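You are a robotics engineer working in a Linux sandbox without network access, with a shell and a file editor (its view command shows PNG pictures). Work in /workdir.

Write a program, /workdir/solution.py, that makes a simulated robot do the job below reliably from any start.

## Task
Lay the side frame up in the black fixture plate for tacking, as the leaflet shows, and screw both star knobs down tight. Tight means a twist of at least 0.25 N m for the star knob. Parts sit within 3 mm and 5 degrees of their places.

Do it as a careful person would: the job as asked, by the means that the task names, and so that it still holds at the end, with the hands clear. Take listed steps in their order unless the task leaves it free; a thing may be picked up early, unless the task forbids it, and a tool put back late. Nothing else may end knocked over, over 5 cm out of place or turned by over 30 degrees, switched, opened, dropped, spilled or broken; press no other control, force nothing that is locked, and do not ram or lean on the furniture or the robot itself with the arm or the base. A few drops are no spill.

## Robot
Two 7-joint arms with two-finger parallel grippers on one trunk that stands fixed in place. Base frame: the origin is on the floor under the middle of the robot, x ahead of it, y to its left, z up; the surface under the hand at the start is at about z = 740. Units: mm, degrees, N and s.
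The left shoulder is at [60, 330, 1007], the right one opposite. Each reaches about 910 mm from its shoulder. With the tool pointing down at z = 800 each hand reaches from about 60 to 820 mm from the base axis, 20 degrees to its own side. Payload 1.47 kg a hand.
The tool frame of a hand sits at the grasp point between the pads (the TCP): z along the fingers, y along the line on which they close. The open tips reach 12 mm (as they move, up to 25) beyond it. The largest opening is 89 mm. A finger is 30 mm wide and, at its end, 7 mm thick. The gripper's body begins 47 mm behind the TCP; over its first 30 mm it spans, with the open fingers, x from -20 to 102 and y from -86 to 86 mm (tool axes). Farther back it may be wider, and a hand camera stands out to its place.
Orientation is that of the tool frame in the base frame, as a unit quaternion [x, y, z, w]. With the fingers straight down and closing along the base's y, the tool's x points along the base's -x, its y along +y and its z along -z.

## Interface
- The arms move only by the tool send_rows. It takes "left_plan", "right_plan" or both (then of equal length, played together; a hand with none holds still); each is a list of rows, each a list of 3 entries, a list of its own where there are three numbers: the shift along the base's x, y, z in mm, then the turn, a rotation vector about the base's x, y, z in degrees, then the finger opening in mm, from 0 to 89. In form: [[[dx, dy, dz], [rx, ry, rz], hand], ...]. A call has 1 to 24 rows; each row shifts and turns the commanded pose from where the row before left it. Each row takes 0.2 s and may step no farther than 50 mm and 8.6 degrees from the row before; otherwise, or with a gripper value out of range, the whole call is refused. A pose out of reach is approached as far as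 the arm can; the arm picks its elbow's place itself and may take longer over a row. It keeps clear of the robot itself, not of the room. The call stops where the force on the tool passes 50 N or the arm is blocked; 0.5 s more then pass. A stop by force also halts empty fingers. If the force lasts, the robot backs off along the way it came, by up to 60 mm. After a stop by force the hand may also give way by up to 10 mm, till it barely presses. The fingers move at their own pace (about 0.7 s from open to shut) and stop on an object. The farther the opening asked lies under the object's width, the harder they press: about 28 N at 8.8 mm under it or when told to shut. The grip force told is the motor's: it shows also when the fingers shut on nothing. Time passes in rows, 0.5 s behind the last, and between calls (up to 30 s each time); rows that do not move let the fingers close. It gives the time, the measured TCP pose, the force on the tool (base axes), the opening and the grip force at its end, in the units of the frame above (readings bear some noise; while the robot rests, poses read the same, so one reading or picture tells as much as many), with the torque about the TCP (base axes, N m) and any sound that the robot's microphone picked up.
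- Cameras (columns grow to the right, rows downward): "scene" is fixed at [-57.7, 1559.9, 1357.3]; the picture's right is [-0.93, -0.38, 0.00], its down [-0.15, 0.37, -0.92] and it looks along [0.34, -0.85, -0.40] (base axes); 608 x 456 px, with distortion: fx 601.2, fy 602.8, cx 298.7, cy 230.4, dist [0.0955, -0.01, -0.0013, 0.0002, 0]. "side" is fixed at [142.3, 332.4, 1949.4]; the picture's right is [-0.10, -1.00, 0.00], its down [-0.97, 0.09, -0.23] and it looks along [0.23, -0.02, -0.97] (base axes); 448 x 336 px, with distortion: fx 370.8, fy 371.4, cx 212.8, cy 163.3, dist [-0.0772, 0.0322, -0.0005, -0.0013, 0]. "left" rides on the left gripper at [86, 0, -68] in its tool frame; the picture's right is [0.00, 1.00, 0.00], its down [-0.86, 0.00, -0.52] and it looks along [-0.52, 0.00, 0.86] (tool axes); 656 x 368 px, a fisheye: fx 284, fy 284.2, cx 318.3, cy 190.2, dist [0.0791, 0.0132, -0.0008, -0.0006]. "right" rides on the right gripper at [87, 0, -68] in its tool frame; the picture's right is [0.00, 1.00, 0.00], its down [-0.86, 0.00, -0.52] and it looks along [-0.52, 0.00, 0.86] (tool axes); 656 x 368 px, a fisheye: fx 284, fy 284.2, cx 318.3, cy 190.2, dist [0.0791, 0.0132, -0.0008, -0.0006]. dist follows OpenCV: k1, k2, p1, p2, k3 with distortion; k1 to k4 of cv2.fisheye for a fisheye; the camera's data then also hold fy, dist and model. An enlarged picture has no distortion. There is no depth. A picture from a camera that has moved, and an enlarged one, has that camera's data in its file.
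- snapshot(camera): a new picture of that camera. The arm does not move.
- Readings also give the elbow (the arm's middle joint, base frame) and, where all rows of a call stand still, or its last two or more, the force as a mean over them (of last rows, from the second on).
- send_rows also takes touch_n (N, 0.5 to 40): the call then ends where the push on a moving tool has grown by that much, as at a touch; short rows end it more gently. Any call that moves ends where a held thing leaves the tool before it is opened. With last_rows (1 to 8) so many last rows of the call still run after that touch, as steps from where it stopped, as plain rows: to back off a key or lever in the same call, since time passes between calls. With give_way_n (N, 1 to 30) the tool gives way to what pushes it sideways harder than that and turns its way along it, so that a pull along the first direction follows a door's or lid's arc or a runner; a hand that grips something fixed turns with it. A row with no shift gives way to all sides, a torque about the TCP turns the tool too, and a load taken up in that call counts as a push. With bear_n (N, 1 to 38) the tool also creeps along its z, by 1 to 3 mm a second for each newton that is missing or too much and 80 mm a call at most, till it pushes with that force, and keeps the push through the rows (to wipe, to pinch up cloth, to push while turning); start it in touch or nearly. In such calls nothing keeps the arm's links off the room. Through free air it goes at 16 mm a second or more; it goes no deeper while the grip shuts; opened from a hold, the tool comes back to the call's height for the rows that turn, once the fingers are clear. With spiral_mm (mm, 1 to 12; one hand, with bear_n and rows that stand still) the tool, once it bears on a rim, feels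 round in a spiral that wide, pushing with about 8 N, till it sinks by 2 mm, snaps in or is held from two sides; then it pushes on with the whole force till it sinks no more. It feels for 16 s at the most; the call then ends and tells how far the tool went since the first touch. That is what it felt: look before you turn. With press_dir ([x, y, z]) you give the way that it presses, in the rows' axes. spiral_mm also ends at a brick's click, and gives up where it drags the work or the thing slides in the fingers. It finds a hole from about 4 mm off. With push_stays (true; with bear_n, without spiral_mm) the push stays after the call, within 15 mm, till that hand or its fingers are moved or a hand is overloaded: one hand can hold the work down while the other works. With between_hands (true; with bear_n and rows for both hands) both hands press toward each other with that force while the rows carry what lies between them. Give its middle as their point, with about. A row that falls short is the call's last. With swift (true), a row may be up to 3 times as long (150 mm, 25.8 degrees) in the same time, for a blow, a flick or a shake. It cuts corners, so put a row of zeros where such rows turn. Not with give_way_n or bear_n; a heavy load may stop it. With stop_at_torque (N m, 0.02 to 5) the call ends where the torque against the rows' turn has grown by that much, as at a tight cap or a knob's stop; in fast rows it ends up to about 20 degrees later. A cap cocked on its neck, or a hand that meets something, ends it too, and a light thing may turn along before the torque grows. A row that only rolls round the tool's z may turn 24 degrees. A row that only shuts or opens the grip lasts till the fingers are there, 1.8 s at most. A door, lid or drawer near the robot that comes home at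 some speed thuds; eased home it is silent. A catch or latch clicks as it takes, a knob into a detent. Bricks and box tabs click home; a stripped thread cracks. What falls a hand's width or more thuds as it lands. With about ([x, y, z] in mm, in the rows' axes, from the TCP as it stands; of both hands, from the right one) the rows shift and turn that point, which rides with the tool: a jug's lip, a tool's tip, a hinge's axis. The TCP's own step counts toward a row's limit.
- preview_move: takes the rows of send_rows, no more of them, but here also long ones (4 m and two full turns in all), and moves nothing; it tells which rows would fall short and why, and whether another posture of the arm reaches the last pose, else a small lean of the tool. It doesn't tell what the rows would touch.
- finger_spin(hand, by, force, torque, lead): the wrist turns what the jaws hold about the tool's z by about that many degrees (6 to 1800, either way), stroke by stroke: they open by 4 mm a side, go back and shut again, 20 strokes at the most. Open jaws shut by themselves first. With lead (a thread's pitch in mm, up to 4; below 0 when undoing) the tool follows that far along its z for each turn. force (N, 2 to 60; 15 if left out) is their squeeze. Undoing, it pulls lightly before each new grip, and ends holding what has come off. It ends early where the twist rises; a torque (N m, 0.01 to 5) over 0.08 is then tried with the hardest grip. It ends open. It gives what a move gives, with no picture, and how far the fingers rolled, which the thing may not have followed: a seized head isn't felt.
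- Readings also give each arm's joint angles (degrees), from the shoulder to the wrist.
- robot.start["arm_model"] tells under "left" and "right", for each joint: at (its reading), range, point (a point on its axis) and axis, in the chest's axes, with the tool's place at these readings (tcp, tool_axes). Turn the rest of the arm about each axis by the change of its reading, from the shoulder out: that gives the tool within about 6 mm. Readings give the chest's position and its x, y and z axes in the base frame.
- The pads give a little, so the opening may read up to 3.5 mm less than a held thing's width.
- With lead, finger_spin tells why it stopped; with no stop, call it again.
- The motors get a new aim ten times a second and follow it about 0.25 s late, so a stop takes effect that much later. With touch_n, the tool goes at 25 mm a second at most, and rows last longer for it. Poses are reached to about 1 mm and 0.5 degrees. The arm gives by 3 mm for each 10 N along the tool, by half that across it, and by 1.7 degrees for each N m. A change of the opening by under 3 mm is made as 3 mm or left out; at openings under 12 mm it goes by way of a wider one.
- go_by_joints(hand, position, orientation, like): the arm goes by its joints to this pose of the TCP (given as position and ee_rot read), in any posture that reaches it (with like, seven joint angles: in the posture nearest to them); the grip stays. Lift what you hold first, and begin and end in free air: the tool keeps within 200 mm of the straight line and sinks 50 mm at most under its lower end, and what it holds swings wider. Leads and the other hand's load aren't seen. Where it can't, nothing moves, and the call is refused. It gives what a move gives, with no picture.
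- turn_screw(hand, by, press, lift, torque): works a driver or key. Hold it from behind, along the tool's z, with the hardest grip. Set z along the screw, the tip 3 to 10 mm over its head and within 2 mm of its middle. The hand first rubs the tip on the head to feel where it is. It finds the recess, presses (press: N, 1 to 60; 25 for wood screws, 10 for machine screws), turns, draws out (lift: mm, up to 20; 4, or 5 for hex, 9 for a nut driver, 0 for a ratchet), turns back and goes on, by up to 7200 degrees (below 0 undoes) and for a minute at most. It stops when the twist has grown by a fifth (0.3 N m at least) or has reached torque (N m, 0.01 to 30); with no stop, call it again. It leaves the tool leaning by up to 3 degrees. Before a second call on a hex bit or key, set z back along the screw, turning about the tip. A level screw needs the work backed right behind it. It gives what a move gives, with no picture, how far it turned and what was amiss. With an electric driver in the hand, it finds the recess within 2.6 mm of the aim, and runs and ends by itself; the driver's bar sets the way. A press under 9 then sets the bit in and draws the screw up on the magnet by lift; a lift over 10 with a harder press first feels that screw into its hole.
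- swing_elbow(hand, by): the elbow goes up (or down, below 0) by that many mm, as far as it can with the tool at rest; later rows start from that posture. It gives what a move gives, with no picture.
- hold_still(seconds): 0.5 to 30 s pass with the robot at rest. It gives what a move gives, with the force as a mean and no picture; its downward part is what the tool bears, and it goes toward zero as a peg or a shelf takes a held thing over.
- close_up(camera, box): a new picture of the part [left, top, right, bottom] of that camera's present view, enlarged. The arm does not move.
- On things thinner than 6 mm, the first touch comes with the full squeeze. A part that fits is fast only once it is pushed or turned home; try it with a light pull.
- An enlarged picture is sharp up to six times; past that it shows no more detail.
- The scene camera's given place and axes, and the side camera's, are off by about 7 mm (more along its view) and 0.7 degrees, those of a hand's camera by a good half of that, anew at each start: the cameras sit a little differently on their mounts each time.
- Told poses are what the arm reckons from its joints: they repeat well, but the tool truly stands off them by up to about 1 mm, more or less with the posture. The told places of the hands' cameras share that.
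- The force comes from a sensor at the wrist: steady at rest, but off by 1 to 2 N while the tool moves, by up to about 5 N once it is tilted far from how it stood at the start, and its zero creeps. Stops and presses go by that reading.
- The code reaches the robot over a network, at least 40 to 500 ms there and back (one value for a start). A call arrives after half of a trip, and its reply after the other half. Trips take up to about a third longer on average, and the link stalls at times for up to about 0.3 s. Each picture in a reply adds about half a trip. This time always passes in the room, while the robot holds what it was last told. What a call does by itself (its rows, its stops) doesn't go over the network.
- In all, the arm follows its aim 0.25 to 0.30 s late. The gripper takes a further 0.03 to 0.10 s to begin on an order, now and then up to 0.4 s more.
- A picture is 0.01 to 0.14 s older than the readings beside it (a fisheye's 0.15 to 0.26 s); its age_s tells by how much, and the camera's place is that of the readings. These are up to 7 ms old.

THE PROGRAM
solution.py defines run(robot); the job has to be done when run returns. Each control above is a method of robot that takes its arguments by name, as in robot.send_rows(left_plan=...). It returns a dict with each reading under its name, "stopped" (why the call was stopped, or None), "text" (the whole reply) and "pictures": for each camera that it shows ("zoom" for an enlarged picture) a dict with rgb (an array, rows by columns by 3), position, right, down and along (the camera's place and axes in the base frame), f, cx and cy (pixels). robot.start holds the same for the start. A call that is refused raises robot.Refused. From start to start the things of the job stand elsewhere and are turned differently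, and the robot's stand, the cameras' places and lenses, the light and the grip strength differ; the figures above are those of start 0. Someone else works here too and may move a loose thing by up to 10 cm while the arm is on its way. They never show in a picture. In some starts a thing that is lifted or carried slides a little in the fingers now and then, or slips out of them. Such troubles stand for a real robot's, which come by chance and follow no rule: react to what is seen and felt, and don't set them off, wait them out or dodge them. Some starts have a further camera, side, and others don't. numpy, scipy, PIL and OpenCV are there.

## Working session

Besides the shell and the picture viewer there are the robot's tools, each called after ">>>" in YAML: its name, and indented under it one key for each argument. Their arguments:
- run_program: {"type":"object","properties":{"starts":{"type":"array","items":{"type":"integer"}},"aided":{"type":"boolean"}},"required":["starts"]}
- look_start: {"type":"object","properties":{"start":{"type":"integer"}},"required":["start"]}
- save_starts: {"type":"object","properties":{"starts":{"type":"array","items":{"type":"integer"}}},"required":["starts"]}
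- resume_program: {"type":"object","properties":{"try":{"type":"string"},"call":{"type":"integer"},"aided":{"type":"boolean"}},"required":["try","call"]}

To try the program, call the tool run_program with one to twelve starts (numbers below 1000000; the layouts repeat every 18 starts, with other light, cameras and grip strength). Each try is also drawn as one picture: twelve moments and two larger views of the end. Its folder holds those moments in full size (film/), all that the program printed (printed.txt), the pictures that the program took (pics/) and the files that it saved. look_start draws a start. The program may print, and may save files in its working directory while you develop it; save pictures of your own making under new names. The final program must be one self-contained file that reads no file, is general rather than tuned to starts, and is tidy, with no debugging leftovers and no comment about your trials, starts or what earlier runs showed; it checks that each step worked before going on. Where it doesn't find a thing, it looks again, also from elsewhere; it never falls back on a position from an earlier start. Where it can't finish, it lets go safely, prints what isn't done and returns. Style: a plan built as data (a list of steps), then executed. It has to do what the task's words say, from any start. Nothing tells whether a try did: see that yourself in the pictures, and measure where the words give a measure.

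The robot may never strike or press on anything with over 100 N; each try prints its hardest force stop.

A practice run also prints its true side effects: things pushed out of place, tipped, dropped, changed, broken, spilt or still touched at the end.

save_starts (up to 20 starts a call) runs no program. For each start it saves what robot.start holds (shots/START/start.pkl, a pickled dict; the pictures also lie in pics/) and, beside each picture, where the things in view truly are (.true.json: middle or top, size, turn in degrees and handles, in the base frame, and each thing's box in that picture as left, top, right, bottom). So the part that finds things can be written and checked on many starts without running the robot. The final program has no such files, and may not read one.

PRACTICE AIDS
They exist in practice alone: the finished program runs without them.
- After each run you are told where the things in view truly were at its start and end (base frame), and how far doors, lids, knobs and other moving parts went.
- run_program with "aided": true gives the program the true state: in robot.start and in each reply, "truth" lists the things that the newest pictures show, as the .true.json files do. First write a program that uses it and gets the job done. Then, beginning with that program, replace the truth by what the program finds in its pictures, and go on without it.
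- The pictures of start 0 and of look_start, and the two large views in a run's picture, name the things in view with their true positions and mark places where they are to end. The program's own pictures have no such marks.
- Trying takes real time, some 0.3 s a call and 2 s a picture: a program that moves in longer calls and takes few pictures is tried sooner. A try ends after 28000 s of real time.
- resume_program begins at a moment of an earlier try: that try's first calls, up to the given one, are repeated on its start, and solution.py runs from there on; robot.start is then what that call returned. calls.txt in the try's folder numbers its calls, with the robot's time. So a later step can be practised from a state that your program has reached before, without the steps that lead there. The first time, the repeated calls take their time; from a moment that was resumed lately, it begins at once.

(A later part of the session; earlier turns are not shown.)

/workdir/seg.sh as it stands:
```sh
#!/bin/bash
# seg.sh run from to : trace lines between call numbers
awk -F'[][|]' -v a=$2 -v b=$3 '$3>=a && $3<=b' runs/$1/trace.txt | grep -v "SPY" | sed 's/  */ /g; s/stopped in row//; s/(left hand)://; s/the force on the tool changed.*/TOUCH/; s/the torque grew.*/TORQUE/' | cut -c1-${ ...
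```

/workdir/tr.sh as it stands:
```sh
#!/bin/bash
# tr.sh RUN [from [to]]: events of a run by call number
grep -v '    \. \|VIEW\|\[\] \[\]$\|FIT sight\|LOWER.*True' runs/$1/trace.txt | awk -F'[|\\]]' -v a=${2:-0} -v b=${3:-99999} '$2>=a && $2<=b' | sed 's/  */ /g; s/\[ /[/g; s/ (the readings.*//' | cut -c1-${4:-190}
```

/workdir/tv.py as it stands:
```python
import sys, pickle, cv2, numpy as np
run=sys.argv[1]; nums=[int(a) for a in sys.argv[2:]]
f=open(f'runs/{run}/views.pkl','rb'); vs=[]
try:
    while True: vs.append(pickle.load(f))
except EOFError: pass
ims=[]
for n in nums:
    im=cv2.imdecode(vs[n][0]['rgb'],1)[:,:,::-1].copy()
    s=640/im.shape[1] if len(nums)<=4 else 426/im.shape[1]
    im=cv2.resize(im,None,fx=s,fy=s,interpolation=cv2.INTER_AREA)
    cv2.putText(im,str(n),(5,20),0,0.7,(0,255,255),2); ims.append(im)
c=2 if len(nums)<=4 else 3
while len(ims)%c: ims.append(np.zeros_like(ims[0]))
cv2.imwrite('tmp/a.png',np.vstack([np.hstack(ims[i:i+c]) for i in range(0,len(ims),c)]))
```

View /workdir/runs/045_start147/film.png

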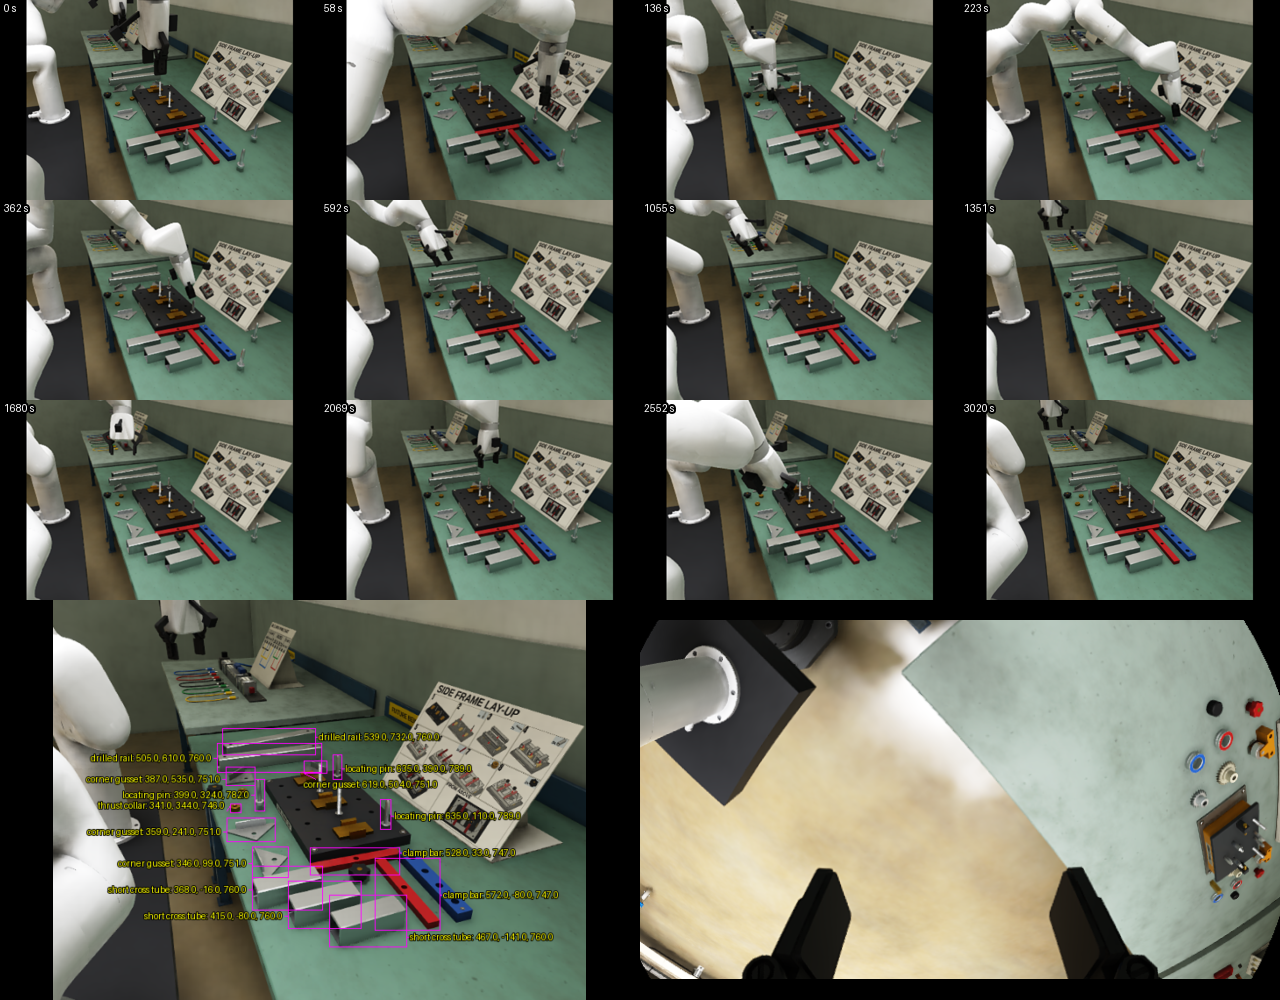

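```bash
cd /workdir && ./seg.sh 045_start147 165 243 | grep -v 'FIND\|VIEW' | head -70; python3 tv.py 045_start147 45 46 52 53
```

```text
[372|165] . l [ 622.9 -217.7 868. 134.9 27.1] J [ 52 54 -13 64 16 37 -9] F [-0.5, 0.7, 0.0] M [-0.08, -0.09, -0.03] gap 88.3 
[372|166] FIT refit PIN view 37 d [-0.71 -1.13 0. 0. 0. 0. ] sup [0.86 1. ]
[373|167] . l [ 622.2 -219.2 868. 134.9 27.1] J [ 52 54 -13 64 16 37 -9] F [-0.5, 0.1, -0.1] M [-0.02, -0.09, -0.01] gap 88.3 
[375|168] . l [ 622.2 -219.2 867.9 134.9 27.1] J [ 52 54 -13 64 16 37 -9] F [-0.3, 0.1, -0.1] M [-0.01, -0.06, -0.02] gap 21.1 
[379|169] . l [ 622.3 -217.8 807.6 134.9 26.9] J [ 52 59 -13 64 20 31 -12] F [-0.6, 0.3, 0.4] M [-0.02, -0.08, -0.01] gap 21.1 
[380|170] . l [ 622.3 -217.9 807.4 134.9 26.7] J [ 53 59 -14 64 20 32 -11] F [-0.2, 0.1, 0.1] M [0.0, -0.03, -0.02] gap 21.1 
[380|171] . l [ 622.2 -218. 807.6 135. 27.2] J [ 53 59 -14 65 20 31 -11] F [-0.6, 0.5, -0.2] M [-0.07, -0.1, -0.02] gap 21.1 
[381|172] . l [ 622.9 -218.3 807. 135. 27.1] J [ 53 59 -14 64 20 31 -11] F [-0.3, 0.7, 0.0] M [-0.09, -0.05, -0.04] gap 21.1 
[382|173] . l [ 622.5 -218.5 806.9 134.9 27.1] J [ 53 59 -14 64 20 31 -11] F [-0.6, 0.3, 0.1] M [-0.06, -0.05, -0.04] gap 9.9 
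[384|174] . l [ 622.8 -218.9 838.4 135. 27. ] J [ 53 57 -14 64 19 34 -10] F [-0.7, 0.2, -0.7] M [-0.02, -0.11, 0.0] gap 9.9 
[391|175] . l [ 619.4 251.5 896.4 -158.9 26.8] J [ 73 23 -63 125 13 22 26] F [-0.1, 0.4, -0.2] M [-0.06, 0.0, -0.05] gap 9.9 
[393|176] TROUBLE the pin slipped out of the fingers
[393|176] . l [ 472.5 387.9 872. -135.3 27.3] J [ 113 27 -110 155 17 17 34] F [-0.6, 0.3, 0.8] M [-0.07, -0.05, -0.07] gap 0.0  9  the held thing left
[393|176] DRIVE the pin slipped out of the fingers goal [ 472.7 387.7 871.9 -135. 27. ] n 32 [ -4.83 -10.45 0. 151.75 -45.62 24.16 79.9 ]
[395|177] . l [ 472.1 389.5 874.2 -135.2 27.1] J [ 113 27 -111 155 17 17 34] F [-0.7, 0.1, 0.1] M [-0.02, -0.1, -0.07] gap 0.0 
[396|178] . l [ 460.8 376.2 872.8 -135.2 20.2] J [ 117 25 -116 152 19 26 31] F [-0.6, -0.1, 0.2] M [0.02, -0.08, -0.04] gap 0.0 
[398|179] . l [ 460.8 376.2 872.9 -135.2 20.2] J [ 117 25 -116 152 19 26 31] F [-0.5, -0.1, 0.2] M [0.02, -0.07, -0.04] gap 88.7 
[398|180] FIT sight PIN view 38 d [-3.84 1.21 0. 0. 0. -0. ] sup [0.11 1. ]
[402|181] . l [472.6 394.9 874. -45.3 4.7] J [ 81 33 -93 132 34 58 101] F [-0.3, 0.1, 0.5] M [-0.03, -0.06, -0.04] gap 88.7 
[402|182] FIT sight PIN view 39 d [ 8.85 8.62 0. 0. 0. -0. ] sup [0.19 1. ]
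[405|183] . l [ 479.4 395.9 873.4 -135.4 5.1] J [ 97 13 -105 138 14 42 27] F [-0.3, -0.2, 0.5] M [0.02, -0.05, -0.03] gap 88.7 
[408|184] . l [ 479.3 395.8 873.1 -135.5 4.7] J [ 0 -3 -8 138 -5 41 41] F [-0.6, 0.1, 0.3] M [-0.02, -0.11, -0.04] gap 88.7 
[409|185] . l [ 479.3 395.7 872.9 -135.5 4.7] J [ 0 -3 -8 138 -5 41 41] F [-0.5, 0.1, 0.3] M [-0.02, -0.09, -0.04] gap 88.7 
[409|186] FIT sight PIN view 40 d [-1.3 4.8 0. 0. 0. -0. ] sup [0.11 1. ]
[409|186] TROUBLE the pin is not in its place
[412|187] . l [ 469.4 402.7 1011.3 -61.4 20.3] J [ -1 -5 1 115 -18 80 123] F [-0.7, -0.2, 0.5] M [0.01, -0.12, -0.06] gap 88.7 
[417|189] . l [ 437.6 384.6 1006.2 -172. 31.2] J [ 16 -44 -24 156 -30 36 22] F [-0.3, 0.5, 0.0] M [-0.06, -0.05, -0.06] gap 88.7 
[418|190] . l [ 437.7 384.7 1006.3 -172. 31.2] J [ -8 -41 0 158 0 32 0] F [0.0, 0.7, 0.2] M [-0.09, -0.01, -0.08] gap 88.7 
[419|191] . l [ 437.7 384.6 1006.2 -172. 31.2] J [ -8 -41 0 158 0 32 0] F [-0.3, 0.6, 0.1] M [-0.08, -0.05, -0.08] gap 88.7 
[423|193] . l [ 473. 378.4 1008.9 78.2 20. ] J [ 32 -7 -46 116 13 78 -119] F [-0.3, 0.0, 0.0] M [0.0, -0.05, -0.01] gap 88.7 
[425|194] . l [ 473.2 378.7 1008.8 78.3 20.1] J [ -17 -5 0 116 18 79 -123] F [0.0, 0.4, 0.2] M [-0.06, -0.02, -0.02] gap 88.7 
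[426|195] . l [ 473. 378.7 1008.5 78.3 20.1] J [ -17 -5 0 116 18 79 -123] F [-0.4, 0.3, 0.3] M [-0.04, -0.07, 0.0] gap 88.7 
[426|196] SPOT pin [41, 42, 43] [455.8 466.81 745. ]
[428|197] . l [447.9 428.6 884.1 78.9 0.2] J [ -17 -6 3 139 0 48 -116] F [-0.3, 0.3, 0.4] M [-0.05, -0.07, -0.02] gap 88.7 
[432|199] . l [417.8 468. 884.1 179. 30.9] J [-18 -22 -2 163 47 14 -64] F [-0.7, 0.3, 0.2] M [-0.03, -0.09, -0.05] gap 88.7 
[435|201] . l [ 492.6 478.6 882.8 -160.9 0.2] J [-40 4 21 127 -2 49 2] F [-0.3, -0.2, 0.2] M [0.01, -0.06, -0.02] gap 88.7 
[436|202] . l [ 492.7 478.7 882.5 -160.9 0.2] J [-23 4 4 127 -1 49 1] F [-0.2, 0.1, -0.2] M [-0.01, -0.05, -0.03] gap 88.7 
[437|203] . l [ 492.6 478.6 882.4 -160.9 0.2] J [-23 4 4 127 -1 49 1] F [-0.2, 0.0, 0.0] M [-0.01, -0.05, -0.03] gap 88.7 
[441|205] . l [426.7 492.4 884.4 -41. 0.3] J [-26 -6 2 139 1 48 115] F [-0.2, 0.4, 0.4] M [-0.06, -0.05, -0.02] gap 88.7 
[441|206] ANY pin [44, 45, 46, 47] spot [455.8 466.81 745. ] sure 0.36 mid [478.57 492.21 748.07] z [-0.7 -0.71 -0.1 ] truth None None None
[441|206] ANY pin [44, 45, 46, 47] spot [455.8 466.81 745. ] sure 0.36 mid [478.12 490.47 748.12] z [-0.72 -0.69 -0.1 ] truth None None None
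[441|206] TIPPED pin [ 508.3 519.4 752.1 -135.7 84.5] z [-0.72 -0.69 -0.1 ] [44, 45, 46, 47]
[441|206] MOVE pin left ASIDE 93.1 pick [ 495.3 503.9 771.9 -135.7 7.3] 33 put [400. 304.3 774.7 -90. 3. ] 33
[475|207] . l [ 497.9 501.3 826.7 -135.6 7.3] J [-24 16 5 121 -6 50 29] F [-0.2, 0.5, 0.1] M [-0.07, -0.05, -0.02] gap 88.7 
[476|208] . l [ 496.5 502.9 826.8 -135.6 7.3] J [-25 16 4 121 -6 50 29] F [-0.5, 0.0, 0.4] M [-0.01, -0.09, -0.03] gap 88.7 
[477|209] . l [ 496.1 502.1 826.9 -135.6 7.4] J [-25 16 5 121 -6 50 28] F [-0.6, 0.0, 0.2] M [0.0, -0.11, -0.03] gap 33.2 
[481|210] . l [ 495.7 504.3 772.3 -136.1 7.4] J [-24 22 4 122 -8 42 29] F [-0.4, 0.8, 0.0] M [-0.12, -0.07, 0.0] gap 33.2 
[482|211] . l [ 495.8 504.2 772.4 -135.6 6.9] J [-24 22 4 123 -7 42 29] F [-0.3, 0.0, 0.4] M [0.0, -0.06, -0.03] gap 33.2 
[483|212] . l [ 495.6 504. 772.3 -135.9 7.3] J [-24 22 4 122 -7 42 29] F [0.0, 0.0, 0.0] M [-0.02, -0.05, -0.01] gap 33.2 
[488|213] . l [ 495.3 504.4 772.9 -135.7 7. ] J [-24 22 4 122 -7 42 29] F [-0.4, 0.5, 2.0] M [-0.17, -0.21, -0.01] gap 18.9 
[490|214] . l [ 495.4 503.8 814.2 -135.7 7.2] J [-24 17 4 122 -6 48 28] F [-1.1, 0.0, -1.2] M [0.01, -0.19, -0.03] gap 18.3 
[494|215] . l [399.8 305.1 810.4 -90.2 2.8] J [-10 -8 14 155 8 33 86] F [-0.6, 0.4, -1.1] M [-0.04, -0.1, -0.02] gap 18.0 
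[496|216] . l [401.2 305. 795.9 -90.2 3.4] J [-10 -5 14 155 9 29 85] F [-0.8, 0.5, 1.9] M [0.01, -0.15, -0.01] gap 18.3  8  TOUCH
[497|217] . l [399.9 304.4 794.9 -90.2 3.2] J [-10 -4 14 155 9 29 86] F [-0.4, 0.6, 0.4] M [-0.09, -0.08, -0.02] gap 33.2 
[498|218] . l [399.4 304.7 805.3 -90.2 3.2] J [-10 -6 14 155 9 32 86] F [-0.2, 0.1, 0.1] M [-0.01, -0.05, -0.02] gap 33.2 
[501|219] . l [ 396.3 337.4 1010. -70.6 20.1] J [-16 -22 23 131 -10 79 117] F [-0.7, -0.4, 0.2] M [0.06, -0.12, -0.06] gap 33.2 
[502|220] . l [ 396.3 337.7 1009.8 -70.8 20.1] J [ 10 -20 0 130 -18 81 124] F [-0.7, 0.2, 0.5] M [-0.05, -0.13, -0.06] gap 33.2 
[503|221] . l [ 396.2 337.6 1009.8 -70.8 20.1] J [ 10 -20 0 130 -17 81 124] F [-0.9, 0.3, 0.4] M [-0.05, -0.15, -0.07] gap 33.2 
[504|222] . l [ 396.2 337.6 1009.8 -70.8 20.1] J [ 10 -20 0 130 -17 81 124] F [-0.6, 0.5, 0.4] M [-0.08, -0.11, -0.05] gap 88.7 
[510|224] . l [ 370.6 350.4 1008. 139.2 31.1] J [ 36 -71 -45 157 -29 59 -25] F [-0.1, 0.6, -0.1] M [-0.06, -0.02, -0.06] gap 88.7 
[512|225] . l [ 370.9 350.5 1007.5 139.2 31.1] J [-21 -48 0 156 32 61 -75] F [-0.5, 0.1, 0.0] M [-0.01, -0.09, 0.0] gap 88.7 
[512|226] . l [ 370.7 350.6 1007.8 139.2 31.2] J [-21 -48 0 156 32 61 -75] F [-0.3, 0.3, 0.2] M [-0.02, -0.05, -0.01] gap 88.7 
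[516|228] . l [ 395.3 312.6 1010.2 69.3 19.9] J [ -2 -21 -6 131 16 80 -122] F [-0.2, 0.1, 0.1] M [0.0, -0.05, -0.01] gap 88.7 
[516|229] STRUCK gusset [512.8 472. 740. 138.9 0. ]
[516|229] SPOT gusset [48, 49, 50] [412. 321. 775.]
[520|230] . l [377.8 265.5 957.9 58.2 0.3] J [ 1 -28 10 145 5 64 -115] F [-0.6, 0.2, 0.6] M [-0.01, -0.11, -0.03] gap 88.7 
[523|232] . l [383.4 347.3 966.6 138.9 31.1] J [-16 -44 -2 160 33 51 -77] F [-0.1, 0.4, 0.2] M [-0.03, -0.03, -0.04] gap 88.7 
[526|234] . l [477. 318.7 958.5 178.4 0.4] J [-30 -11 30 128 6 61 -5] F [-0.2, 0.2, 0.1] M [-0.02, -0.04, -0.02] gap 88.7 
[527|235] . l [477. 318.5 958.1 178.4 0.4] J [ 2 -9 0 128 0 61 0] F [-0.4, 0.3, 0.1] M [-0.05, -0.08, -0.02] gap 88.7 
[528|236] . l [477. 318.5 958.3 178.4 0.3] J [ 2 -9 0 128 0 61 0] F [-0.1, 0.3, -0.1] M [-0.04, -0.04, -0.02] gap 88.7 
```

View /workdir/tmp/a.png

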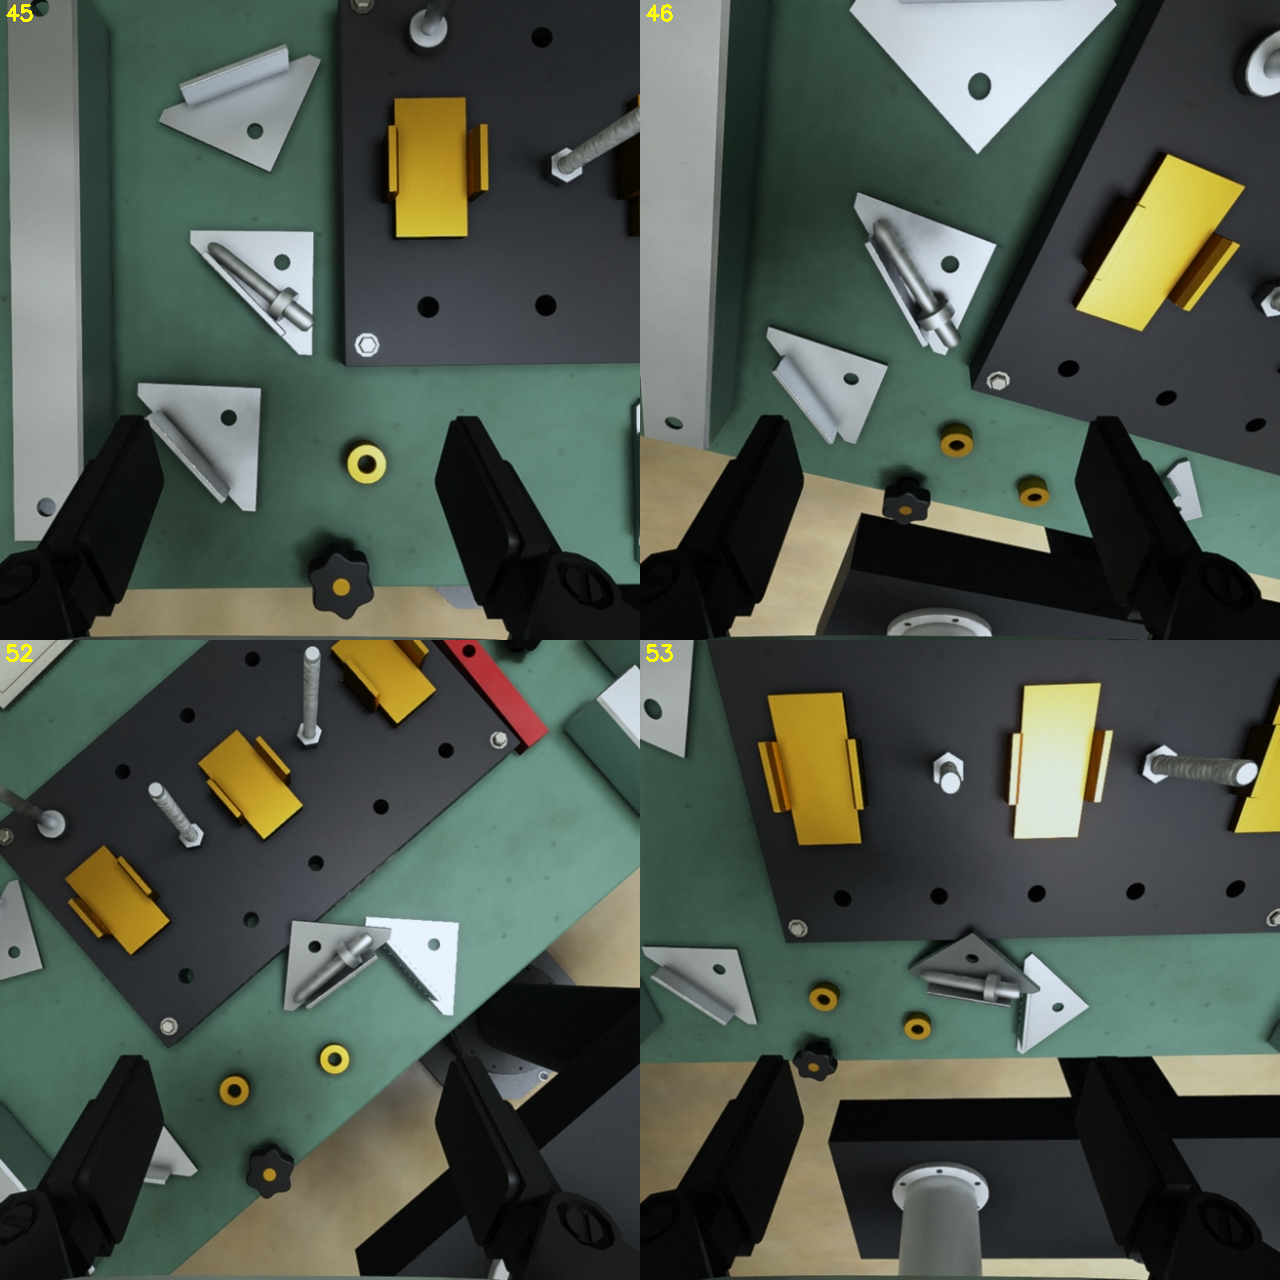

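```bash
cd /workdir && cat src/f_tipped.py t54.py; sed -n '/^def fit/,$p' src/c_view.py
```

```text
# ---------------------------------------------------------------- parts that have fallen

def strangeness(view, things, outline, colour):
    """How much each pixel looks like an unknown thing of this colour; NaN where that cannot be told."""
    unsure, other, bench = range(3)
    expected = np.full(view.clear.shape, unsure, np.uint8)
    view.paint(expected, np.c_[outline, np.full(len(outline), BENCH)], bench)
    solids = [pair for thing in things for pair in zip(thing.solids, thing.shape.tints)]
    for solid, tint in sorted(solids, key=lambda pair: pair[0][:, 2].max()):
        view.paint(expected, solid, unsure)
        if tint not in (colour, "any"):
            view.paint(expected, solid[solid[:, 2] > solid[:, 2].max() - 3], other)
    expected = cv2.erode(expected, np.ones((7, 7), np.uint8))
    off_green = (1 - view.mask("green")) * (1 if colour == "dark" else 0.7 * view.mask("lit"))
    mask = np.maximum(view.mask(colour), off_green * (expected == bench))
    return np.where((expected != unsure) & (view.clear > 0), mask, np.nan).astype(np.float32)


def blurred(mask, size):
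    known = ~np.isnan(mask)
    total, weight = (cv2.GaussianBlur(image, (0, 0), size) for image in (np.nan_to_num(mask), np.float32(known)))
    return np.where(known, total / np.maximum(weight, 0.5), np.nan)


def look_up(view, image, points):
    column, row = np.moveaxis(np.clip(view.project(points) + 0.5, 0, len(image) - 1).astype(int), -1, 0)
    return image[row, column]


def strange_points(views, masks, relief, centre, reach):
    """Points just above the known things round the centre, and how strange all the views find them."""
    steps = np.arange(-reach, reach, 4.0)
    points = np.array(np.meshgrid(centre[0] + steps, centre[1] + steps, np.arange(5, 50, 10.0))).reshape(3, -1).T
    points[:, 2] += relief.height(points)
    values = np.array([look_up(view, blurred(mask, 3), points) for view, mask in zip(views, masks)])
    return points, np.nansum(values, axis=0) / np.maximum(np.sum(values >= 0, axis=0), 0.7 * len(views))


def outline_match(views, masks, shape, poses, depth):
    """For each pose, how much of its lines the pictures bear out at this depth, and how long they are."""
    points, stretches, fronts, backs = np.moveaxis(shape.lines, 1, 0)
    borne, length = np.zeros((2, len(poses)))
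    for view, mask in zip(views, masks):
        p, e, rays = shape.drawing(apply_each(inverse(poses), view.pose[None, :3, 3])[:, 0])
        normals = np.cross(stretches[e], rays)
        outward = depth * unit(normals) * np.sign(np.sum(normals * (fronts + backs)[e], axis=1, keepdims=True))
        sides = apply_each(poses[p], np.stack([points[e] - outward, points[e] + outward], axis=1))
        image = np.dstack([blurred(mask, 0.6 * depth * view.scale(poses[0])), view.tone, view.clear])
        values = look_up(view, image, sides)
        step, weight = values[:, 0] - values[:, 1], np.linalg.norm(normals, axis=1) * values[:, :, 4].min(axis=1)
        contrast = 1 - 30 / (30 + np.linalg.norm(step[:, 1:4], axis=1))
        parting = np.where(shape.owners[e] < 0, 0.6 * contrast, np.nan_to_num(step[:, 0]))
        borne += np.bincount(p, (parting + contrast) / 2 * weight, len(poses))
        length += np.bincount(p, weight, len(poses))
    return borne, length


def fit_any_pose(views, masks, shape, relief, centre):
    """The pose in which a thing of this shape best explains the masks, and how sure that is (0 to 1).

    Random poses through the strange points are bred on, with ever smaller changes. A pose
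    counts for less if the thing would sag to some side before it met a support.
    """
    random, middle = np.random.default_rng(), frame(*shape.middle)
    body = random.permutation(shape.points)[:150]
    arms = np.linalg.norm(np.cross(np.eye(3)[:, None], body - shape.middle), axis=2).max(axis=1)

    def judged(poses, depth):
        points = apply_each(poses, body)
        gaps = points[..., 2] - relief.height(points) + 1
        lifts = np.maximum(-gaps.min(axis=1), 0)
        sides = (points - apply_each(poses, shape.middle[None]))[..., :2] @ disc(1, count=8).T > -4
        sag = np.where(sides, gaps[..., None], 100).min(axis=1).max(axis=1) + lifts
        poses[:, 2, 3] += lifts
        borne, length = outline_match(views, masks, shape, poses, depth)
        return borne * (1 - 0.3 * ramp(sag, 2 + depth, 15 + 4 * depth)) - length * 0.3 / max(depth / 2, 1)

    seeds, strange = strange_points(views, masks, relief, centre, arms.max() + 40)
    weights = strange.astype(float) ** 6 + 1e-12
    poses = np.tile(np.eye(4), (20000, 1, 1))
    poses[:, :3, :3] = Rotation.from_quat(random.normal(size=(len(poses), 4))).as_matrix()
    heights = np.ptp(apply_each(poses, shape.corners)[..., 2], axis=1)
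    poses = poses[np.argsort(heights - random.exponential(25, len(poses)))[:4000]]
    poses[:, :3, 3] = (random.choice(seeds, len(poses), p=weights / weights.sum())
                       - apply_each(poses, random.choice(body, (len(poses), 1)))[:, 0])
    poses = poses[np.argsort(-judged(poses, 5))[:24]]
    for depth in np.geomspace(6, 0.9, 30):
        changes = random.normal(size=(len(poses) * 40, 6)) * depth * np.r_[1.5, 1.5, 1.5, np.degrees(2 / arms)]
        changes *= random.random(changes.shape) < 0.5
        changes[::40] = 0
        brood = np.repeat(poses, 40, axis=0) @ middle @ nudge(changes) @ inverse(middle)
        scores = judged(brood, depth).reshape(-1, 40)
        best = np.argsort(-scores.max(axis=1))[:max(6, len(poses) - 1)]
        poses = brood[40 * best + scores.argmax(axis=1)[best]]
    borne, length = outline_match(views, masks, shape, poses[:1], 1.5)
    return shape.rolled(poses[0], shape.rolls), borne[0] / max(length[0], 1)
# refit recorded fallen things: with and without the leaflet in the relief
exec(open('/workdir/dev.py').read())
SH={v.name:v for v in list(globals().values()) if isinstance(v,Shape)}
def loadall(path):
    out=[]
    with open(path,'rb') as f:
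        while True:
            try: out.append(pickle.load(f))
            except Exception: return out
run=sys.argv[1]; V=load(run); F=loadall(f'runs/{run}/fallen.pkl')
for k in map(int,sys.argv[2:]):
    name,nums,spot,things,outline,pose,s,tr=F[k]
    views=[mk(V[n]) for n in nums]; T=[Thing(SH[a],p) for a,p in things]; shape=SH[name]
    masks=[strangeness(v,T,outline,shape.tints[0]) for v in views]
    print(name,nums,'was',apply(pose,shape.middle),pose[:3,2],round(s,2),'leaflet',[xyy(t.pose) for t in T if t.shape is LEAFLET])
    relief=Relief([t for t in T if t.shape is not LEAFLET],outline)
    for _ in range(2):
        p,s=fit_any_pose(views,masks,shape,relief,spot); print('   ',apply(p,shape.middle),p[:3,2],round(heading(p)),round(s,2),flush=True)
    ims=[cv2.resize(draw(v,[(shape.lines,p)]),None,fx=.6,fy=.6) for v in views]+[cv2.resize(np.dstack([np.where(np.isnan(m),c,m*255).astype(np.uint8) for c in (150,0,0)]),None,fx=.6,fy=.6) for m in masks]
    n=len(views); cv2.imwrite(f'tmp/f{k}.png',np.vstack([np.hstack(ims[:n]),np.hstack(ims[n:])]))
def fit(views, edges, pose, spread):
    """Moves a pose till its edges lie on the pictures' edges; spread tells how far it may shift and turn."""
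    spread, free = np.array(spread, float), np.flatnonzero(spread)
    arm = np.linalg.norm(edges[:, 0], axis=1).mean()
    counts = np.minimum(spread * np.repeat([1, np.radians(arm)], 3) * views[0].scale(pose) // 2.5, 9).astype(int)
    grid = np.array(list(product(*(np.arange(-n, n + 1) * s / max(n, 1) for n, s in zip(counts, spread)))))
    score = sum(view.contrast(edges, pose @ nudge(grid)) for view in views)
    six = grid[np.argmax(score * (1 - 0.03 * np.sum((grid[:, free] / spread[free]) ** 2, axis=1)))]

    def posed(values):
        six[free] = values
        return pose @ nudge(six)

    def misses(values, matches):
        points = apply(posed(values), edges[:, 0])
        return np.concatenate([values / spread[free]] + [
            np.sum((view.project(points) - pixels) * normals, axis=1)[found]
            for view, (pixels, normals, found) in zip(views, matches)])

    values = six[free]
    for reach in (4, 2.5, 2):
        matches = [view.match(moved(posed(values), edges), reach) for view in views]
        values = least_squares(misses, values, args=(matches,), loss="cauchy", f_scale=reach / 4, max_nfev=12).x
    return posed(values)


def support(views, edges, pose):
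    """The share of the edges in sight that the pictures bear out, and the share that is in sight."""
    edges = moved(pose, edges)
    shown = np.array([view.trace(edges)[2] for view in views])
    borne = []
    for view in views:
        pixels, _, found = view.match(edges, 3)
        misses = np.linalg.norm(pixels - view.project(edges[:, 0]), axis=1)
        borne.append(found & (misses < max(1.2, 0.65 * view.scale(pose))))
    return np.sum(borne) / max(shown.sum(), 1), shown.any(axis=0).mean()


def confirm(view, thing, shift):
    """The thing's pose, if the view shows it within shift of where it should be, ends and all; else None."""
    shape = thing.shape
    pose = fit([view], shape.edges, thing.pose, leeway(shape, shift))
    borne, shown = support([view], shape.ends, pose)
    return pose if support([view], shape.edges, pose)[0] > 0.4 and (borne > 0.3 or shown < 0.2) else None


class Chart:
    """A level grid over a part of the bench; rows run along x, columns along y."""

    def __init__(self, low, high, step=1.5):
        self.low, self.step = np.array(low, float), step
        self.size = tuple(np.ceil((high - self.low) / step).astype(int))

    def cells(self, points):
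        return (np.asarray(points)[..., :2] - self.low) / self.step

    def paint(self, image, points, value):
        outline = cv2.convexHull(np.round(16 * self.cells(points)[:, ::-1]).astype(np.int32))
        return cv2.fillConvexPoly(image, outline, float(value), cv2.LINE_8, 4)

    def picture(self, views, colour, z):
        """The colour's mask as all views together show it at this height."""
        points = np.dstack([*(np.indices(self.size) * self.step + self.low[:, None, None]), np.full(self.size, z)])
        total, weight = np.zeros((2, *self.size), np.float32)
        for view in views:
            pixels, eye = view.project(points), view.pose[:3, 3]
            steep = (eye[2] - z) / np.linalg.norm(points - eye, axis=2)
            share = sample(view.clear, pixels) * steep ** 8
            if colour != "metal":
                share *= 1 - 0.95 * sample(view.mask("glare"), pixels)
            total += share * sample(view.mask(colour), pixels)
            weight += share
        return total / np.maximum(weight, 1e-6)


def stencil(shape, yaw, step):
    """Weights that give the mean over the shape's faces less the mean over a band round them."""
    half = np.ceil((np.linalg.norm(np.vstack(shape.faces), axis=1).max() + 8) / step) * step
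    chart = Chart([-half] * 2, np.full(2, half + step / 2), step / 3)
    inside = np.zeros(np.add(chart.size, 1), np.float32)
    for face in shape.faces:
        outline = face @ frame(yaw=yaw)[:2, :2].T + step / 3
        inside = np.abs(inside - chart.paint(np.zeros_like(inside), outline, 1))
    outside = cv2.distanceTransform((inside == 0).astype(np.uint8), cv2.DIST_L2, 3) * step / 3
    band = ((outside > 1) & (outside < 6)).astype(np.float32)
    count = int(round(2 * half / step)) + 1
    weights = cv2.resize(inside / inside.sum() - band / band.sum(), (count, count), interpolation=cv2.INTER_AREA)
    return 2 * weights / np.abs(weights).sum()


def candidates(views, shape, chart, taken=()):
    """Poses on the bench at which the views show the shape's colour in its outline, best first."""
    mask = chart.picture(views, shape.colour, BENCH + shape.level)
    for outline in taken:
        chart.paint(mask, outline, 0)
    turns = wrap(np.arange(0, shape.period, np.degrees(7 / shape.radius)), shape.period) if shape.period > 60 else [0]
    best, best_turn = np.full((2, *chart.size), -1, np.float32)
    for turn in turns:
        score = cv2.filter2D(mask, -1, stencil(shape, turn, chart.step), borderType=cv2.BORDER_CONSTANT)
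        best_turn[score > best] = turn
        best = np.maximum(best, score)
    peaks = np.argwhere((best == ndimage.maximum_filter(best, 13)) & (best > 0.3))
    return sorted(((float(best[i, j]), frame(*(chart.low + chart.step * np.array([i, j])), BENCH, best_turn[i, j]))
                   for i, j in peaks), key=lambda peak: -peak[0])


def calibrate(views, plate):
    """The plate's pose, and the error of the camera's seat that makes all views of it agree."""
    def posed(values):
        return plate @ frame(values[0], values[1], 0, values[2])

    def misses(values, matches):
        points = apply(posed(values), PLATE.edges[:, 0])
        return np.concatenate([values[3:] / [6, 6, 6, 0.6, 0.6, 0.6]] + [
            np.sum((view.project(points, view.mounted(values[3:])) - pixels) * normals, axis=1)[found]
            for view, (pixels, normals, found) in zip(views, matches)])

    values = np.zeros(9)
    for spread, reach in ((16, 8), (12, 6), (6, 4), (3, 3), (1, 2)):
        poses = [fit([view], PLATE.edges, posed(values), [spread, spread, 0, 0, 0, spread / 8]) for view in views]
        poses = [fit([view], PLATE.edges, pose, [2, 2, spread, 0, 0, 0]) for view, pose in zip(views, poses)]
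        matches = [view.match(moved(pose, PLATE.edges), reach) for view, pose in zip(views, poses)]
        values = least_squares(misses, values, args=(matches,), loss="cauchy", f_scale=reach / 2.5).x
        for view in views:
            view.remount(values[3:])
    return posed(values), values[3:]


def likeness(view, shape, pose):
    """How much one view shows of the shape's colour inside its outline and not round it."""
    weights = stencil(shape, heading(pose), 1.5)
    half = 0.75 * (len(weights) - 1)
    chart = Chart(pose[:2, 3] - half, pose[:2, 3] + half + 0.75)
    return np.sum(weights * chart.picture([view], shape.colour, pose[2, 3] + shape.level))


def leeway(shape, shift):
    """The spread for a fit of a thing that lies flat and is known to within shift."""
    turn = 0 if not shape.period else 30 if shape.period == 60 else np.degrees(1.3 * shift / shape.radius)
    return [shift, shift, 0, 0, 0, turn]


def best_views(views, shape, pose):
    """The three views that show most of the thing, and most nearly from above."""
    def worth(view):
        return view.trace(moved(pose, shape.edges))[2].mean() * unit(view.pose[:3, 3] - pose[:3, 3])[2]

    return sorted(views, key=worth)[-3:]


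def shows_holes(views, shape, pose):
    return any(np.prod(support([view], hole, fit([view], hole, pose, [6, 4, 0, 0, 0, 0]))) > 0.42
               for view, hole in product(best_views(views, shape, pose), shape.holes))


def examine(views, shape, pose):
    """The pose as the best of the nearest views shows it, and how sure that is (0 to 1)."""
    results = []
    for view in best_views(views, shape, pose):
        fitted = fit([view], shape.edges, pose, leeway(shape, 5))
        borne, shown = support([view], shape.outline, fitted)
        results.append((borne * min(1, shown / 0.55) * min(1, likeness(view, shape, fitted) / 0.7), fitted))
    return max(results, key=lambda result: result[0])
```

```bash
cd /workdir && ./tr.sh 045_start149 150 900 | grep -v 'SPOT.*None\|SHORT' | sed -n '/STEP rail (-80/,/STEP cross/p' | head -90
```

```text
[333|152] STEP rail (-80, 0)
[345|156] FIT refit RAIL view 31 d [0.38 0.27 0. 0. 0. -0.05] sup [0.85 1. ]
[345|156] MOVE rail left direct 0.6 pick [491.2 600. 782. 177.6 0. ] 51 put [474.8 150.3 815. 90. 0. ] 51
[347|158] FIT refit RAIL view 32 d [0.28 0.4 0. 0. 0. 0.03] sup [0.87 0.65]
[356|163] WEIGH -0.07
[362|166] INJECTED rail [518. 249.3 906.2 110.8 0.4]
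[362|166] TROUBLE the rail was dropped for a test
[384|179] FIND rail [] [0.3, 0.3, 0.25, 0.24]
[384|179] SPOT rail [33, 34, 35] [566. 177.3 800. ]
[405|191] FIND rail [] [0.31, 0.23, 0.21, 0.19, 0.09, 0.02]
[405|191] ANY rail [36, 37, 38, 39] spot [566. 177.3 800. ] sure 0.26 mid [589.67 116.69 808.74] z [-0.5 -0.05 0.87] truth None None None
[405|191] ANY rail [36, 37, 38, 39] spot [566. 177.3 800. ] sure 0.18 mid [536.6 229.09 808.5 ] z [0.14 0.28 0.95] truth None None None
[405|191] SPOT rail [33, 34, 35] [454. 365.3 785. ]
[451|204] FIND rail [] [0.3, 0.26, 0.16, 0.12, 0.11, 0.07]
[451|204] ANY rail [40, 41, 42, 43] spot [454. 365.3 785. ] sure 0.25 mid [530.67 269.71 803.51] z [-0.21 0.1 0.97] truth None None None
[451|204] ANY rail [40, 41, 42, 43] spot [454. 365.3 785. ] sure 0.29 mid [509.62 316.15 797.15] z [-0.07 0.21 0.98] truth None None None
[490|214] STRUCK gusset [405.4 374.4 740. -125.4 0. ]
[490|214] FIND rail [] [0.14, 0.11, 0.07]
[490|214] FIND gusset [] [0.11, 0.06, 0.05, 0.05, 0.04, 0.02]
[490|214] SPOT rail [44, 45, 46] [526.78 146.22 778. ]
[510|224] FIND rail [] [0.3, 0.27, 0.14, 0.05, 0.02]
[510|224] FIND gusset [(405.0, 374.0, -125.0)] [0.82, 0.29, 0.25, 0.11, 0.09, 0.07]
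[510|224] ANY rail [47, 48, 49, 50] spot [526.78 146.22 778. ] sure 0.31 mid [589. 154.87 803.34] z [0.58 -0. 0.81] truth None None None
[510|224] ANY rail [47, 48, 49, 50] spot [526.78 146.22 778. ] sure 0.31 mid [589.09 154.03 803.14] z [0.58 0. 0.82] truth None None None
[510|224] SPOT rail [44, 45, 46] [510.78 214.22 810. ]
[553|233] FIND rail [] [0.37, 0.37, 0.25, 0.2, 0.03, 0.01]
[553|233] ANY rail [51, 52, 53, 54] spot [510.78 214.22 810. ] sure 0.32 mid [590.12 153.67 799. ] z [0.46 0. 0.89] truth None None None
[553|233] ANY rail [51, 52, 53, 54] spot [510.78 214.22 810. ] sure 0.3 mid [591.57 153.26 802.02] z [0.37 -0.02 0.93] truth None None None
[590|241] STRUCK gusset [520.2 374.1 740. 115.8 0. ]
[590|241] FIND rail [] [0.3]
[590|241] FIND gusset [] [0.18, 0.17, 0.13, 0.13, 0.12, 0.12]
[590|241] SPOT rail [55, 56, 57] [550.76 246.29 810. ]
[606|249] FIND rail [] [0.29, 0.27, 0.25, 0.15, 0.1, 0.08]
[606|249] FIND gusset [] [0.48, 0.28, 0.1, 0.09, 0.07, 0.07]
[606|249] ANY rail [58, 59, 60, 61] spot [550.76 246.29 810. ] sure 0.28 mid [589.32 211.64 803.4 ] z [0.62 -0. 0.79] truth None None None
[606|249] ANY rail [58, 59, 60, 61] spot [550.76 246.29 810. ] sure 0.29 mid [589.15 195.23 802.65] z [0.59 0. 0.8 ] truth None None None
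[606|249] SPOT gusset [55, 56, 57] [550.76 246.29 810. ]
[654|260] FIND rail [] [0.29, 0.22, 0.18, 0.1, 0.1, 0.07]
[654|260] FIND gusset [(520.0, 375.0, 116.0)] [0.75, 0.21, 0.2, 0.14, 0.12, 0.11]
[654|260] SPOT rail [55, 56, 57] [522.76 282.29 818. ]
[677|269] FIND rail [] [0.33, 0.26, 0.14, 0.02, 0.02, 0.01]
[677|269] ANY rail [66, 67, 68, 69] spot [522.76 282.29 818. ] sure 0.33 mid [588.95 155.44 802.58] z [0.57 0. 0.82] truth None None None
[677|269] ANY rail [66, 67, 68, 69] spot [522.76 282.29 818. ] sure 0.29 mid [588.85 194.77 802.63] z [0.58 -0. 0.81] truth None None None
[715|277] FIND rail [] [0.19, 0.18]
[715|277] SPOT rail [70, 71, 72] [434.82 406.29 785. ]
[735|289] FIND rail [] [0.51, 0.27, 0.24, 0.14, 0.09, 0.06]
[735|289] ANY rail [73, 74, 75, 76] spot [434.82 406.29 785. ] sure 0.25 mid [531.13 278.24 808.47] z [-0.53 -0.17 0.83] truth None None None
[735|289] ANY rail [73, 74, 75, 76] spot [434.82 406.29 785. ] sure 0.26 mid [515.15 299.83 795.72] z [-0.29 0.07 0.96] truth None None None
[735|289] SPOT rail [70, 71, 72] [410.82 446.29 785. ]
[781|300] FIND rail [] [0.23, 0.22, 0.18, 0.1, 0.07, 0.03]
[781|300] ANY rail [77, 78, 79, 80] spot [410.82 446.29 785. ] sure 0.26 mid [474.41 305.89 802.05] z [0.47 0.38 0.79] truth None None None
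[781|300] ANY rail [77, 78, 79, 80] spot [410.82 446.29 785. ] sure 0.27 mid [475.03 306.41 802.69] z [0.45 0.39 0.81] truth None None None
[822|312] FIND rail [] [0.41, 0.41, 0.26, 0.25, 0.25, 0.25]
[822|312] SPOT rail [81, 82, 83] [494.81 326.25 810. ]
[841|322] FIND rail [] [0.4, 0.29, 0.22, 0.18, 0.01, 0.01]
[841|322] ANY rail [84, 85, 86, 87] spot [494.81 326.25 810. ] sure 0.34 mid [508.73 303.23 796.88] z [-0.06 0.23 0.97] truth None None None
[841|322] ANY rail [84, 85, 86, 87] spot [494.81 326.25 810. ] sure 0.34 mid [474.8 341.82 820.04] z [0.34 0.53 0.77] truth None None None
[930|358] FIND rail [] [0.25]
[930|358] SPOT rail [97, 98, 99] [588.78 220.28 790. ]
[953|371] FIND rail [] [0.42, 0.4, 0.38, 0.32, 0.28, 0.1]
[953|371] ANY rail [100, 101, 102, 103] spot [588.78 220.28 790. ] sure 0.28 mid [503.38 288.54 798.21] z [0.02 0.28 0.96] truth None None None
[953|371] ANY rail [100, 101, 102, 103] spot [588.78 220.28 790. ] sure 0.24 mid [504.67 288.69 796.34] z [0.05 0.28 0.96] truth None None None
[953|371] SPOT rail [97, 98, 99] [612.78 180.28 770. ]
[1001|383] FIND rail [] [0.33, 0.32, 0.26, 0.12, 0.12, 0.04]
[1001|383] ANY rail [104, 105, 106, 107] spot [612.78 180.28 770. ] sure 0.25 mid [481.36 313.07 793.59] z [0.44 0.39 0.81] truth None None None
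[1001|383] ANY rail [104, 105, 106, 107] spot [612.78 180.28 770. ] sure 0.27 mid [590.46 109.02 811.56] z [-0.4 -0.07 0.92] truth None None None
[1095|422] STRUCK gusset [520.4 374.7 740. 115.9 0. ]
[1095|422] FIND rail [] [0.1]
[1095|422] FIND gusset [] [0.19, 0.17, 0.16, 0.07, 0.06, 0.05]
[1095|422] SPOT rail [117, 118, 119] [602.76 266.29 770. ]
[1130|437] FIND rail [] [0.33, 0.26, 0.24, 0.23, 0.07, 0.04]
[1130|437] FIND gusset [(520.0, 375.0, 116.0)] [0.58, 0.28, 0.21, 0.18, 0.12, 0.11]
[1130|437] ANY rail [120, 121, 122, 123] spot [602.76 266.29 770. ] sure 0.35 mid [487.03 312.8 789.83] z [0.11 0.24 0.96] truth None None None
[1130|437] ANY rail [120, 121, 122, 123] spot [602.76 266.29 770. ] sure 0.34 mid [486.66 311.45 791.88] z [0.23 0.3 0.93] truth None None None
[1130|437] TIPPED rail [484.9 307.9 770.6 -65.2 15.5] z [0.11 0.24 0.96] [120, 121, 122, 123]
[1130|437] MOVE rail left ASIDE 31.9 pick [480.3 335.2 805.7 114.8 15.5] 51 put [530.7 494.8 780. -165. 0. ] 51
[1195|452] FIT refit RAIL view 124 d [7.12 0.25 0. 0. 0. 0.3 ] sup [0.53 1. ]
[1195|452] MOVE rail left direct 0.5 pick [543.2 497.9 782. -164.7 0. ] 51 put [474.8 150.3 815. 90. 0. ] 51
[1197|454] FIT refit RAIL view 125 d [-0.92 -0.04 0. 0. 0. 0.02] sup [0.64 0.65]
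[1206|459] WEIGH -0.03
[1219|466] LOWER rail False off [-0.08 0.33 58.1 0.24 -0.08 0.17]
[1238|468] LOWER rail False off [-0.48 0.88 57.8 -0.24 -0.08 1.47]
[1244|474] LOWER rail False off [-0.68 -0.42 58. -0.24 -0.08 0.01]
[1263|476] LOWER rail False off [0.72 0.12 57.6 0.08 -0.08 2.77]
[1269|481] LOWER rail False off [0.02 -0.2 57.5 -0.08 -0.08 -0.15]
[1288|483] LOWER rail False off [-3.36 -2.45 57.1 -0. 0.16 -0.15]
[1292|486] LOWER rail False off [-0.42 -0.58 57.2 0.08 0.24 0.34]
[1311|488] LOWER rail False off [-0.44 -0.27 56.9 -0.16 -0. -1.45]
[1312|489] TROUBLE the rail did not go home
[1343|505] TROUBLE the rail is not in its place
```

```bash
cd /workdir && python3 tv.py 045_start149 37 38 124 125; ./tr.sh 045_start149 489 900 | grep -v 'SPOT.*None\|SHORT' | sed -n '1,/STEP cross/p' | grep -v LOWER | head -60
```

```text
[1312|489] TROUBLE the rail did not go home
[1343|505] TROUBLE the rail is not in its place
[1354|509] FIT refit RAIL view 129 d [-0.34 0.49 0. 0. 0. 0.36] sup [0.56 1. ]
[1354|509] MOVE rail left direct 0.5 pick [500.5 474.6 782. -164.6 0. ] 51 put [474.8 150.3 815. 90. 0. ] 51
[1357|511] FIT refit RAIL view 130 d [1.11 -0.32 0. 0. 0. 0. ] sup [0.56 0.65]
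[1367|518] WEIGH 0.01
[1472|546] TROUBLE the rail did not go home
[1503|562] TROUBLE the rail is not in its place
[1514|566] FIT refit RAIL view 134 d [-0.91 -0. 0. 0. 0. 0.01] sup [0.5 1. ]
[1514|566] MOVE rail left direct 0.5 pick [500.9 475.2 782. -165. 0. ] 51 put [474.8 150.3 815. 90. 0. ] 51
[1516|568] FIT refit RAIL view 135 d [1.2 -0.16 0. 0. 0. -0.07] sup [0.64 0.65]
[1527|576] WEIGH -0.03
[1629|602] TROUBLE the rail did not go home
[1652|613] MOVE rail left ASIDE 0.7 pick [471.4 149.2 815. 89.8 0. ] 51 put [-0. 0. 42. -0. 0.] 0.0
[1656|615] FIT refit RAIL view 137 d [2.44 -1.95 -0. 0. 0. -0.55] sup [0.15 0.65]
[1656|615] TROUBLE the rail is no longer where it was
[1665|621] TROUBLE the rail is not in its place
[1675|623] FIT refit RAIL view 141 d [-0.53 -0.26 0. 0. 0. 0.16] sup [0.5 1. ]
[1675|623] MOVE rail left direct 0.5 pick [500.4 475.4 782. -164.8 0. ] 51 put [474.8 150.3 815. 90. 0. ] 51
[1678|625] FIT refit RAIL view 142 d [0.75 0.11 0. 0. 0. -0.05] sup [0.64 0.65]
[1688|633] WEIGH 0.04
[1790|658] TROUBLE the rail did not go home
[1820|673] TROUBLE the rail is not in its place
[1830|677] FIT refit RAIL view 146 d [-1.9 0.23 0. 0. 0. 0.07] sup [0.54 1. ]
[1830|677] MOVE rail left direct 0.5 pick [501.9 475.3 782. -164.9 0. ] 51 put [474.8 150.3 815. 90. 0. ] 51
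[1833|679] FIT refit RAIL view 147 d [1.1 0.06 0. 0. 0. -0. ] sup [0.6 0.65]
[1842|684] WEIGH -0.07
[1939|717] TROUBLE the rail did not go home
[1970|733] TROUBLE the rail is not in its place
[1980|737] FIT refit RAIL view 151 d [-1.07 -0.4 0. 0. 0. -0.04] sup [0.49 1. ]
[1980|737] MOVE rail left direct 0.5 pick [500.9 475.7 782. -165. 0. ] 51 put [474.8 150.3 815. 90. 0. ] 51
[1983|739] FIT refit RAIL view 152 d [1.27 -0.06 0. 0. 0. -0. ] sup [0.58 0.65]
[1988|742] TROUBLE the fingers met something on their way to the rail
[1999|746] FIT refit RAIL view 153 d [0.6 -0.32 0. 0. 0. 0.17] sup [0.04 1. ]
[1999|746] TROUBLE the rail is no longer where it was
[2017|756] TIPPED rail [554.7 535.7 760. 15. 90. ] z [0.26 -0.97 0. ] [154, 155, 156]
[2017|756] FIND rail [(555.0, 536.0, 15.0)] [0.89, 0.2, 0.2, 0.18, 0.16, 0.16]
[2017|756] MOVE rail left ASIDE 46.1 pick [559.8 516.4 786. -165. 0. ] 51 put [546.2 531.6 783. -150. 51. ] 51
[2066|778] FIND rail [(548.0, 529.0, 30.0)] [0.92, 0.28, 0.26, 0.26, 0.25, 0.23]
[2078|780] FIT refit RAIL view 160 d [0.12 -0.07 0. 0. 0. -0.09] sup [0.77 1. ]
[2078|780] MOVE rail left direct 0.6 pick [548.5 529.1 782. -149.8 0. ] 51 put [474.8 150.3 815. 90. 0. ] 51
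[2081|782] FIT refit RAIL view 161 d [0.17 -0.01 -0. 0. 0. 0.08] sup [0.87 0.65]
[2089|787] WEIGH 0.0
[2119|804] STEP cross tube (0, 140)
```

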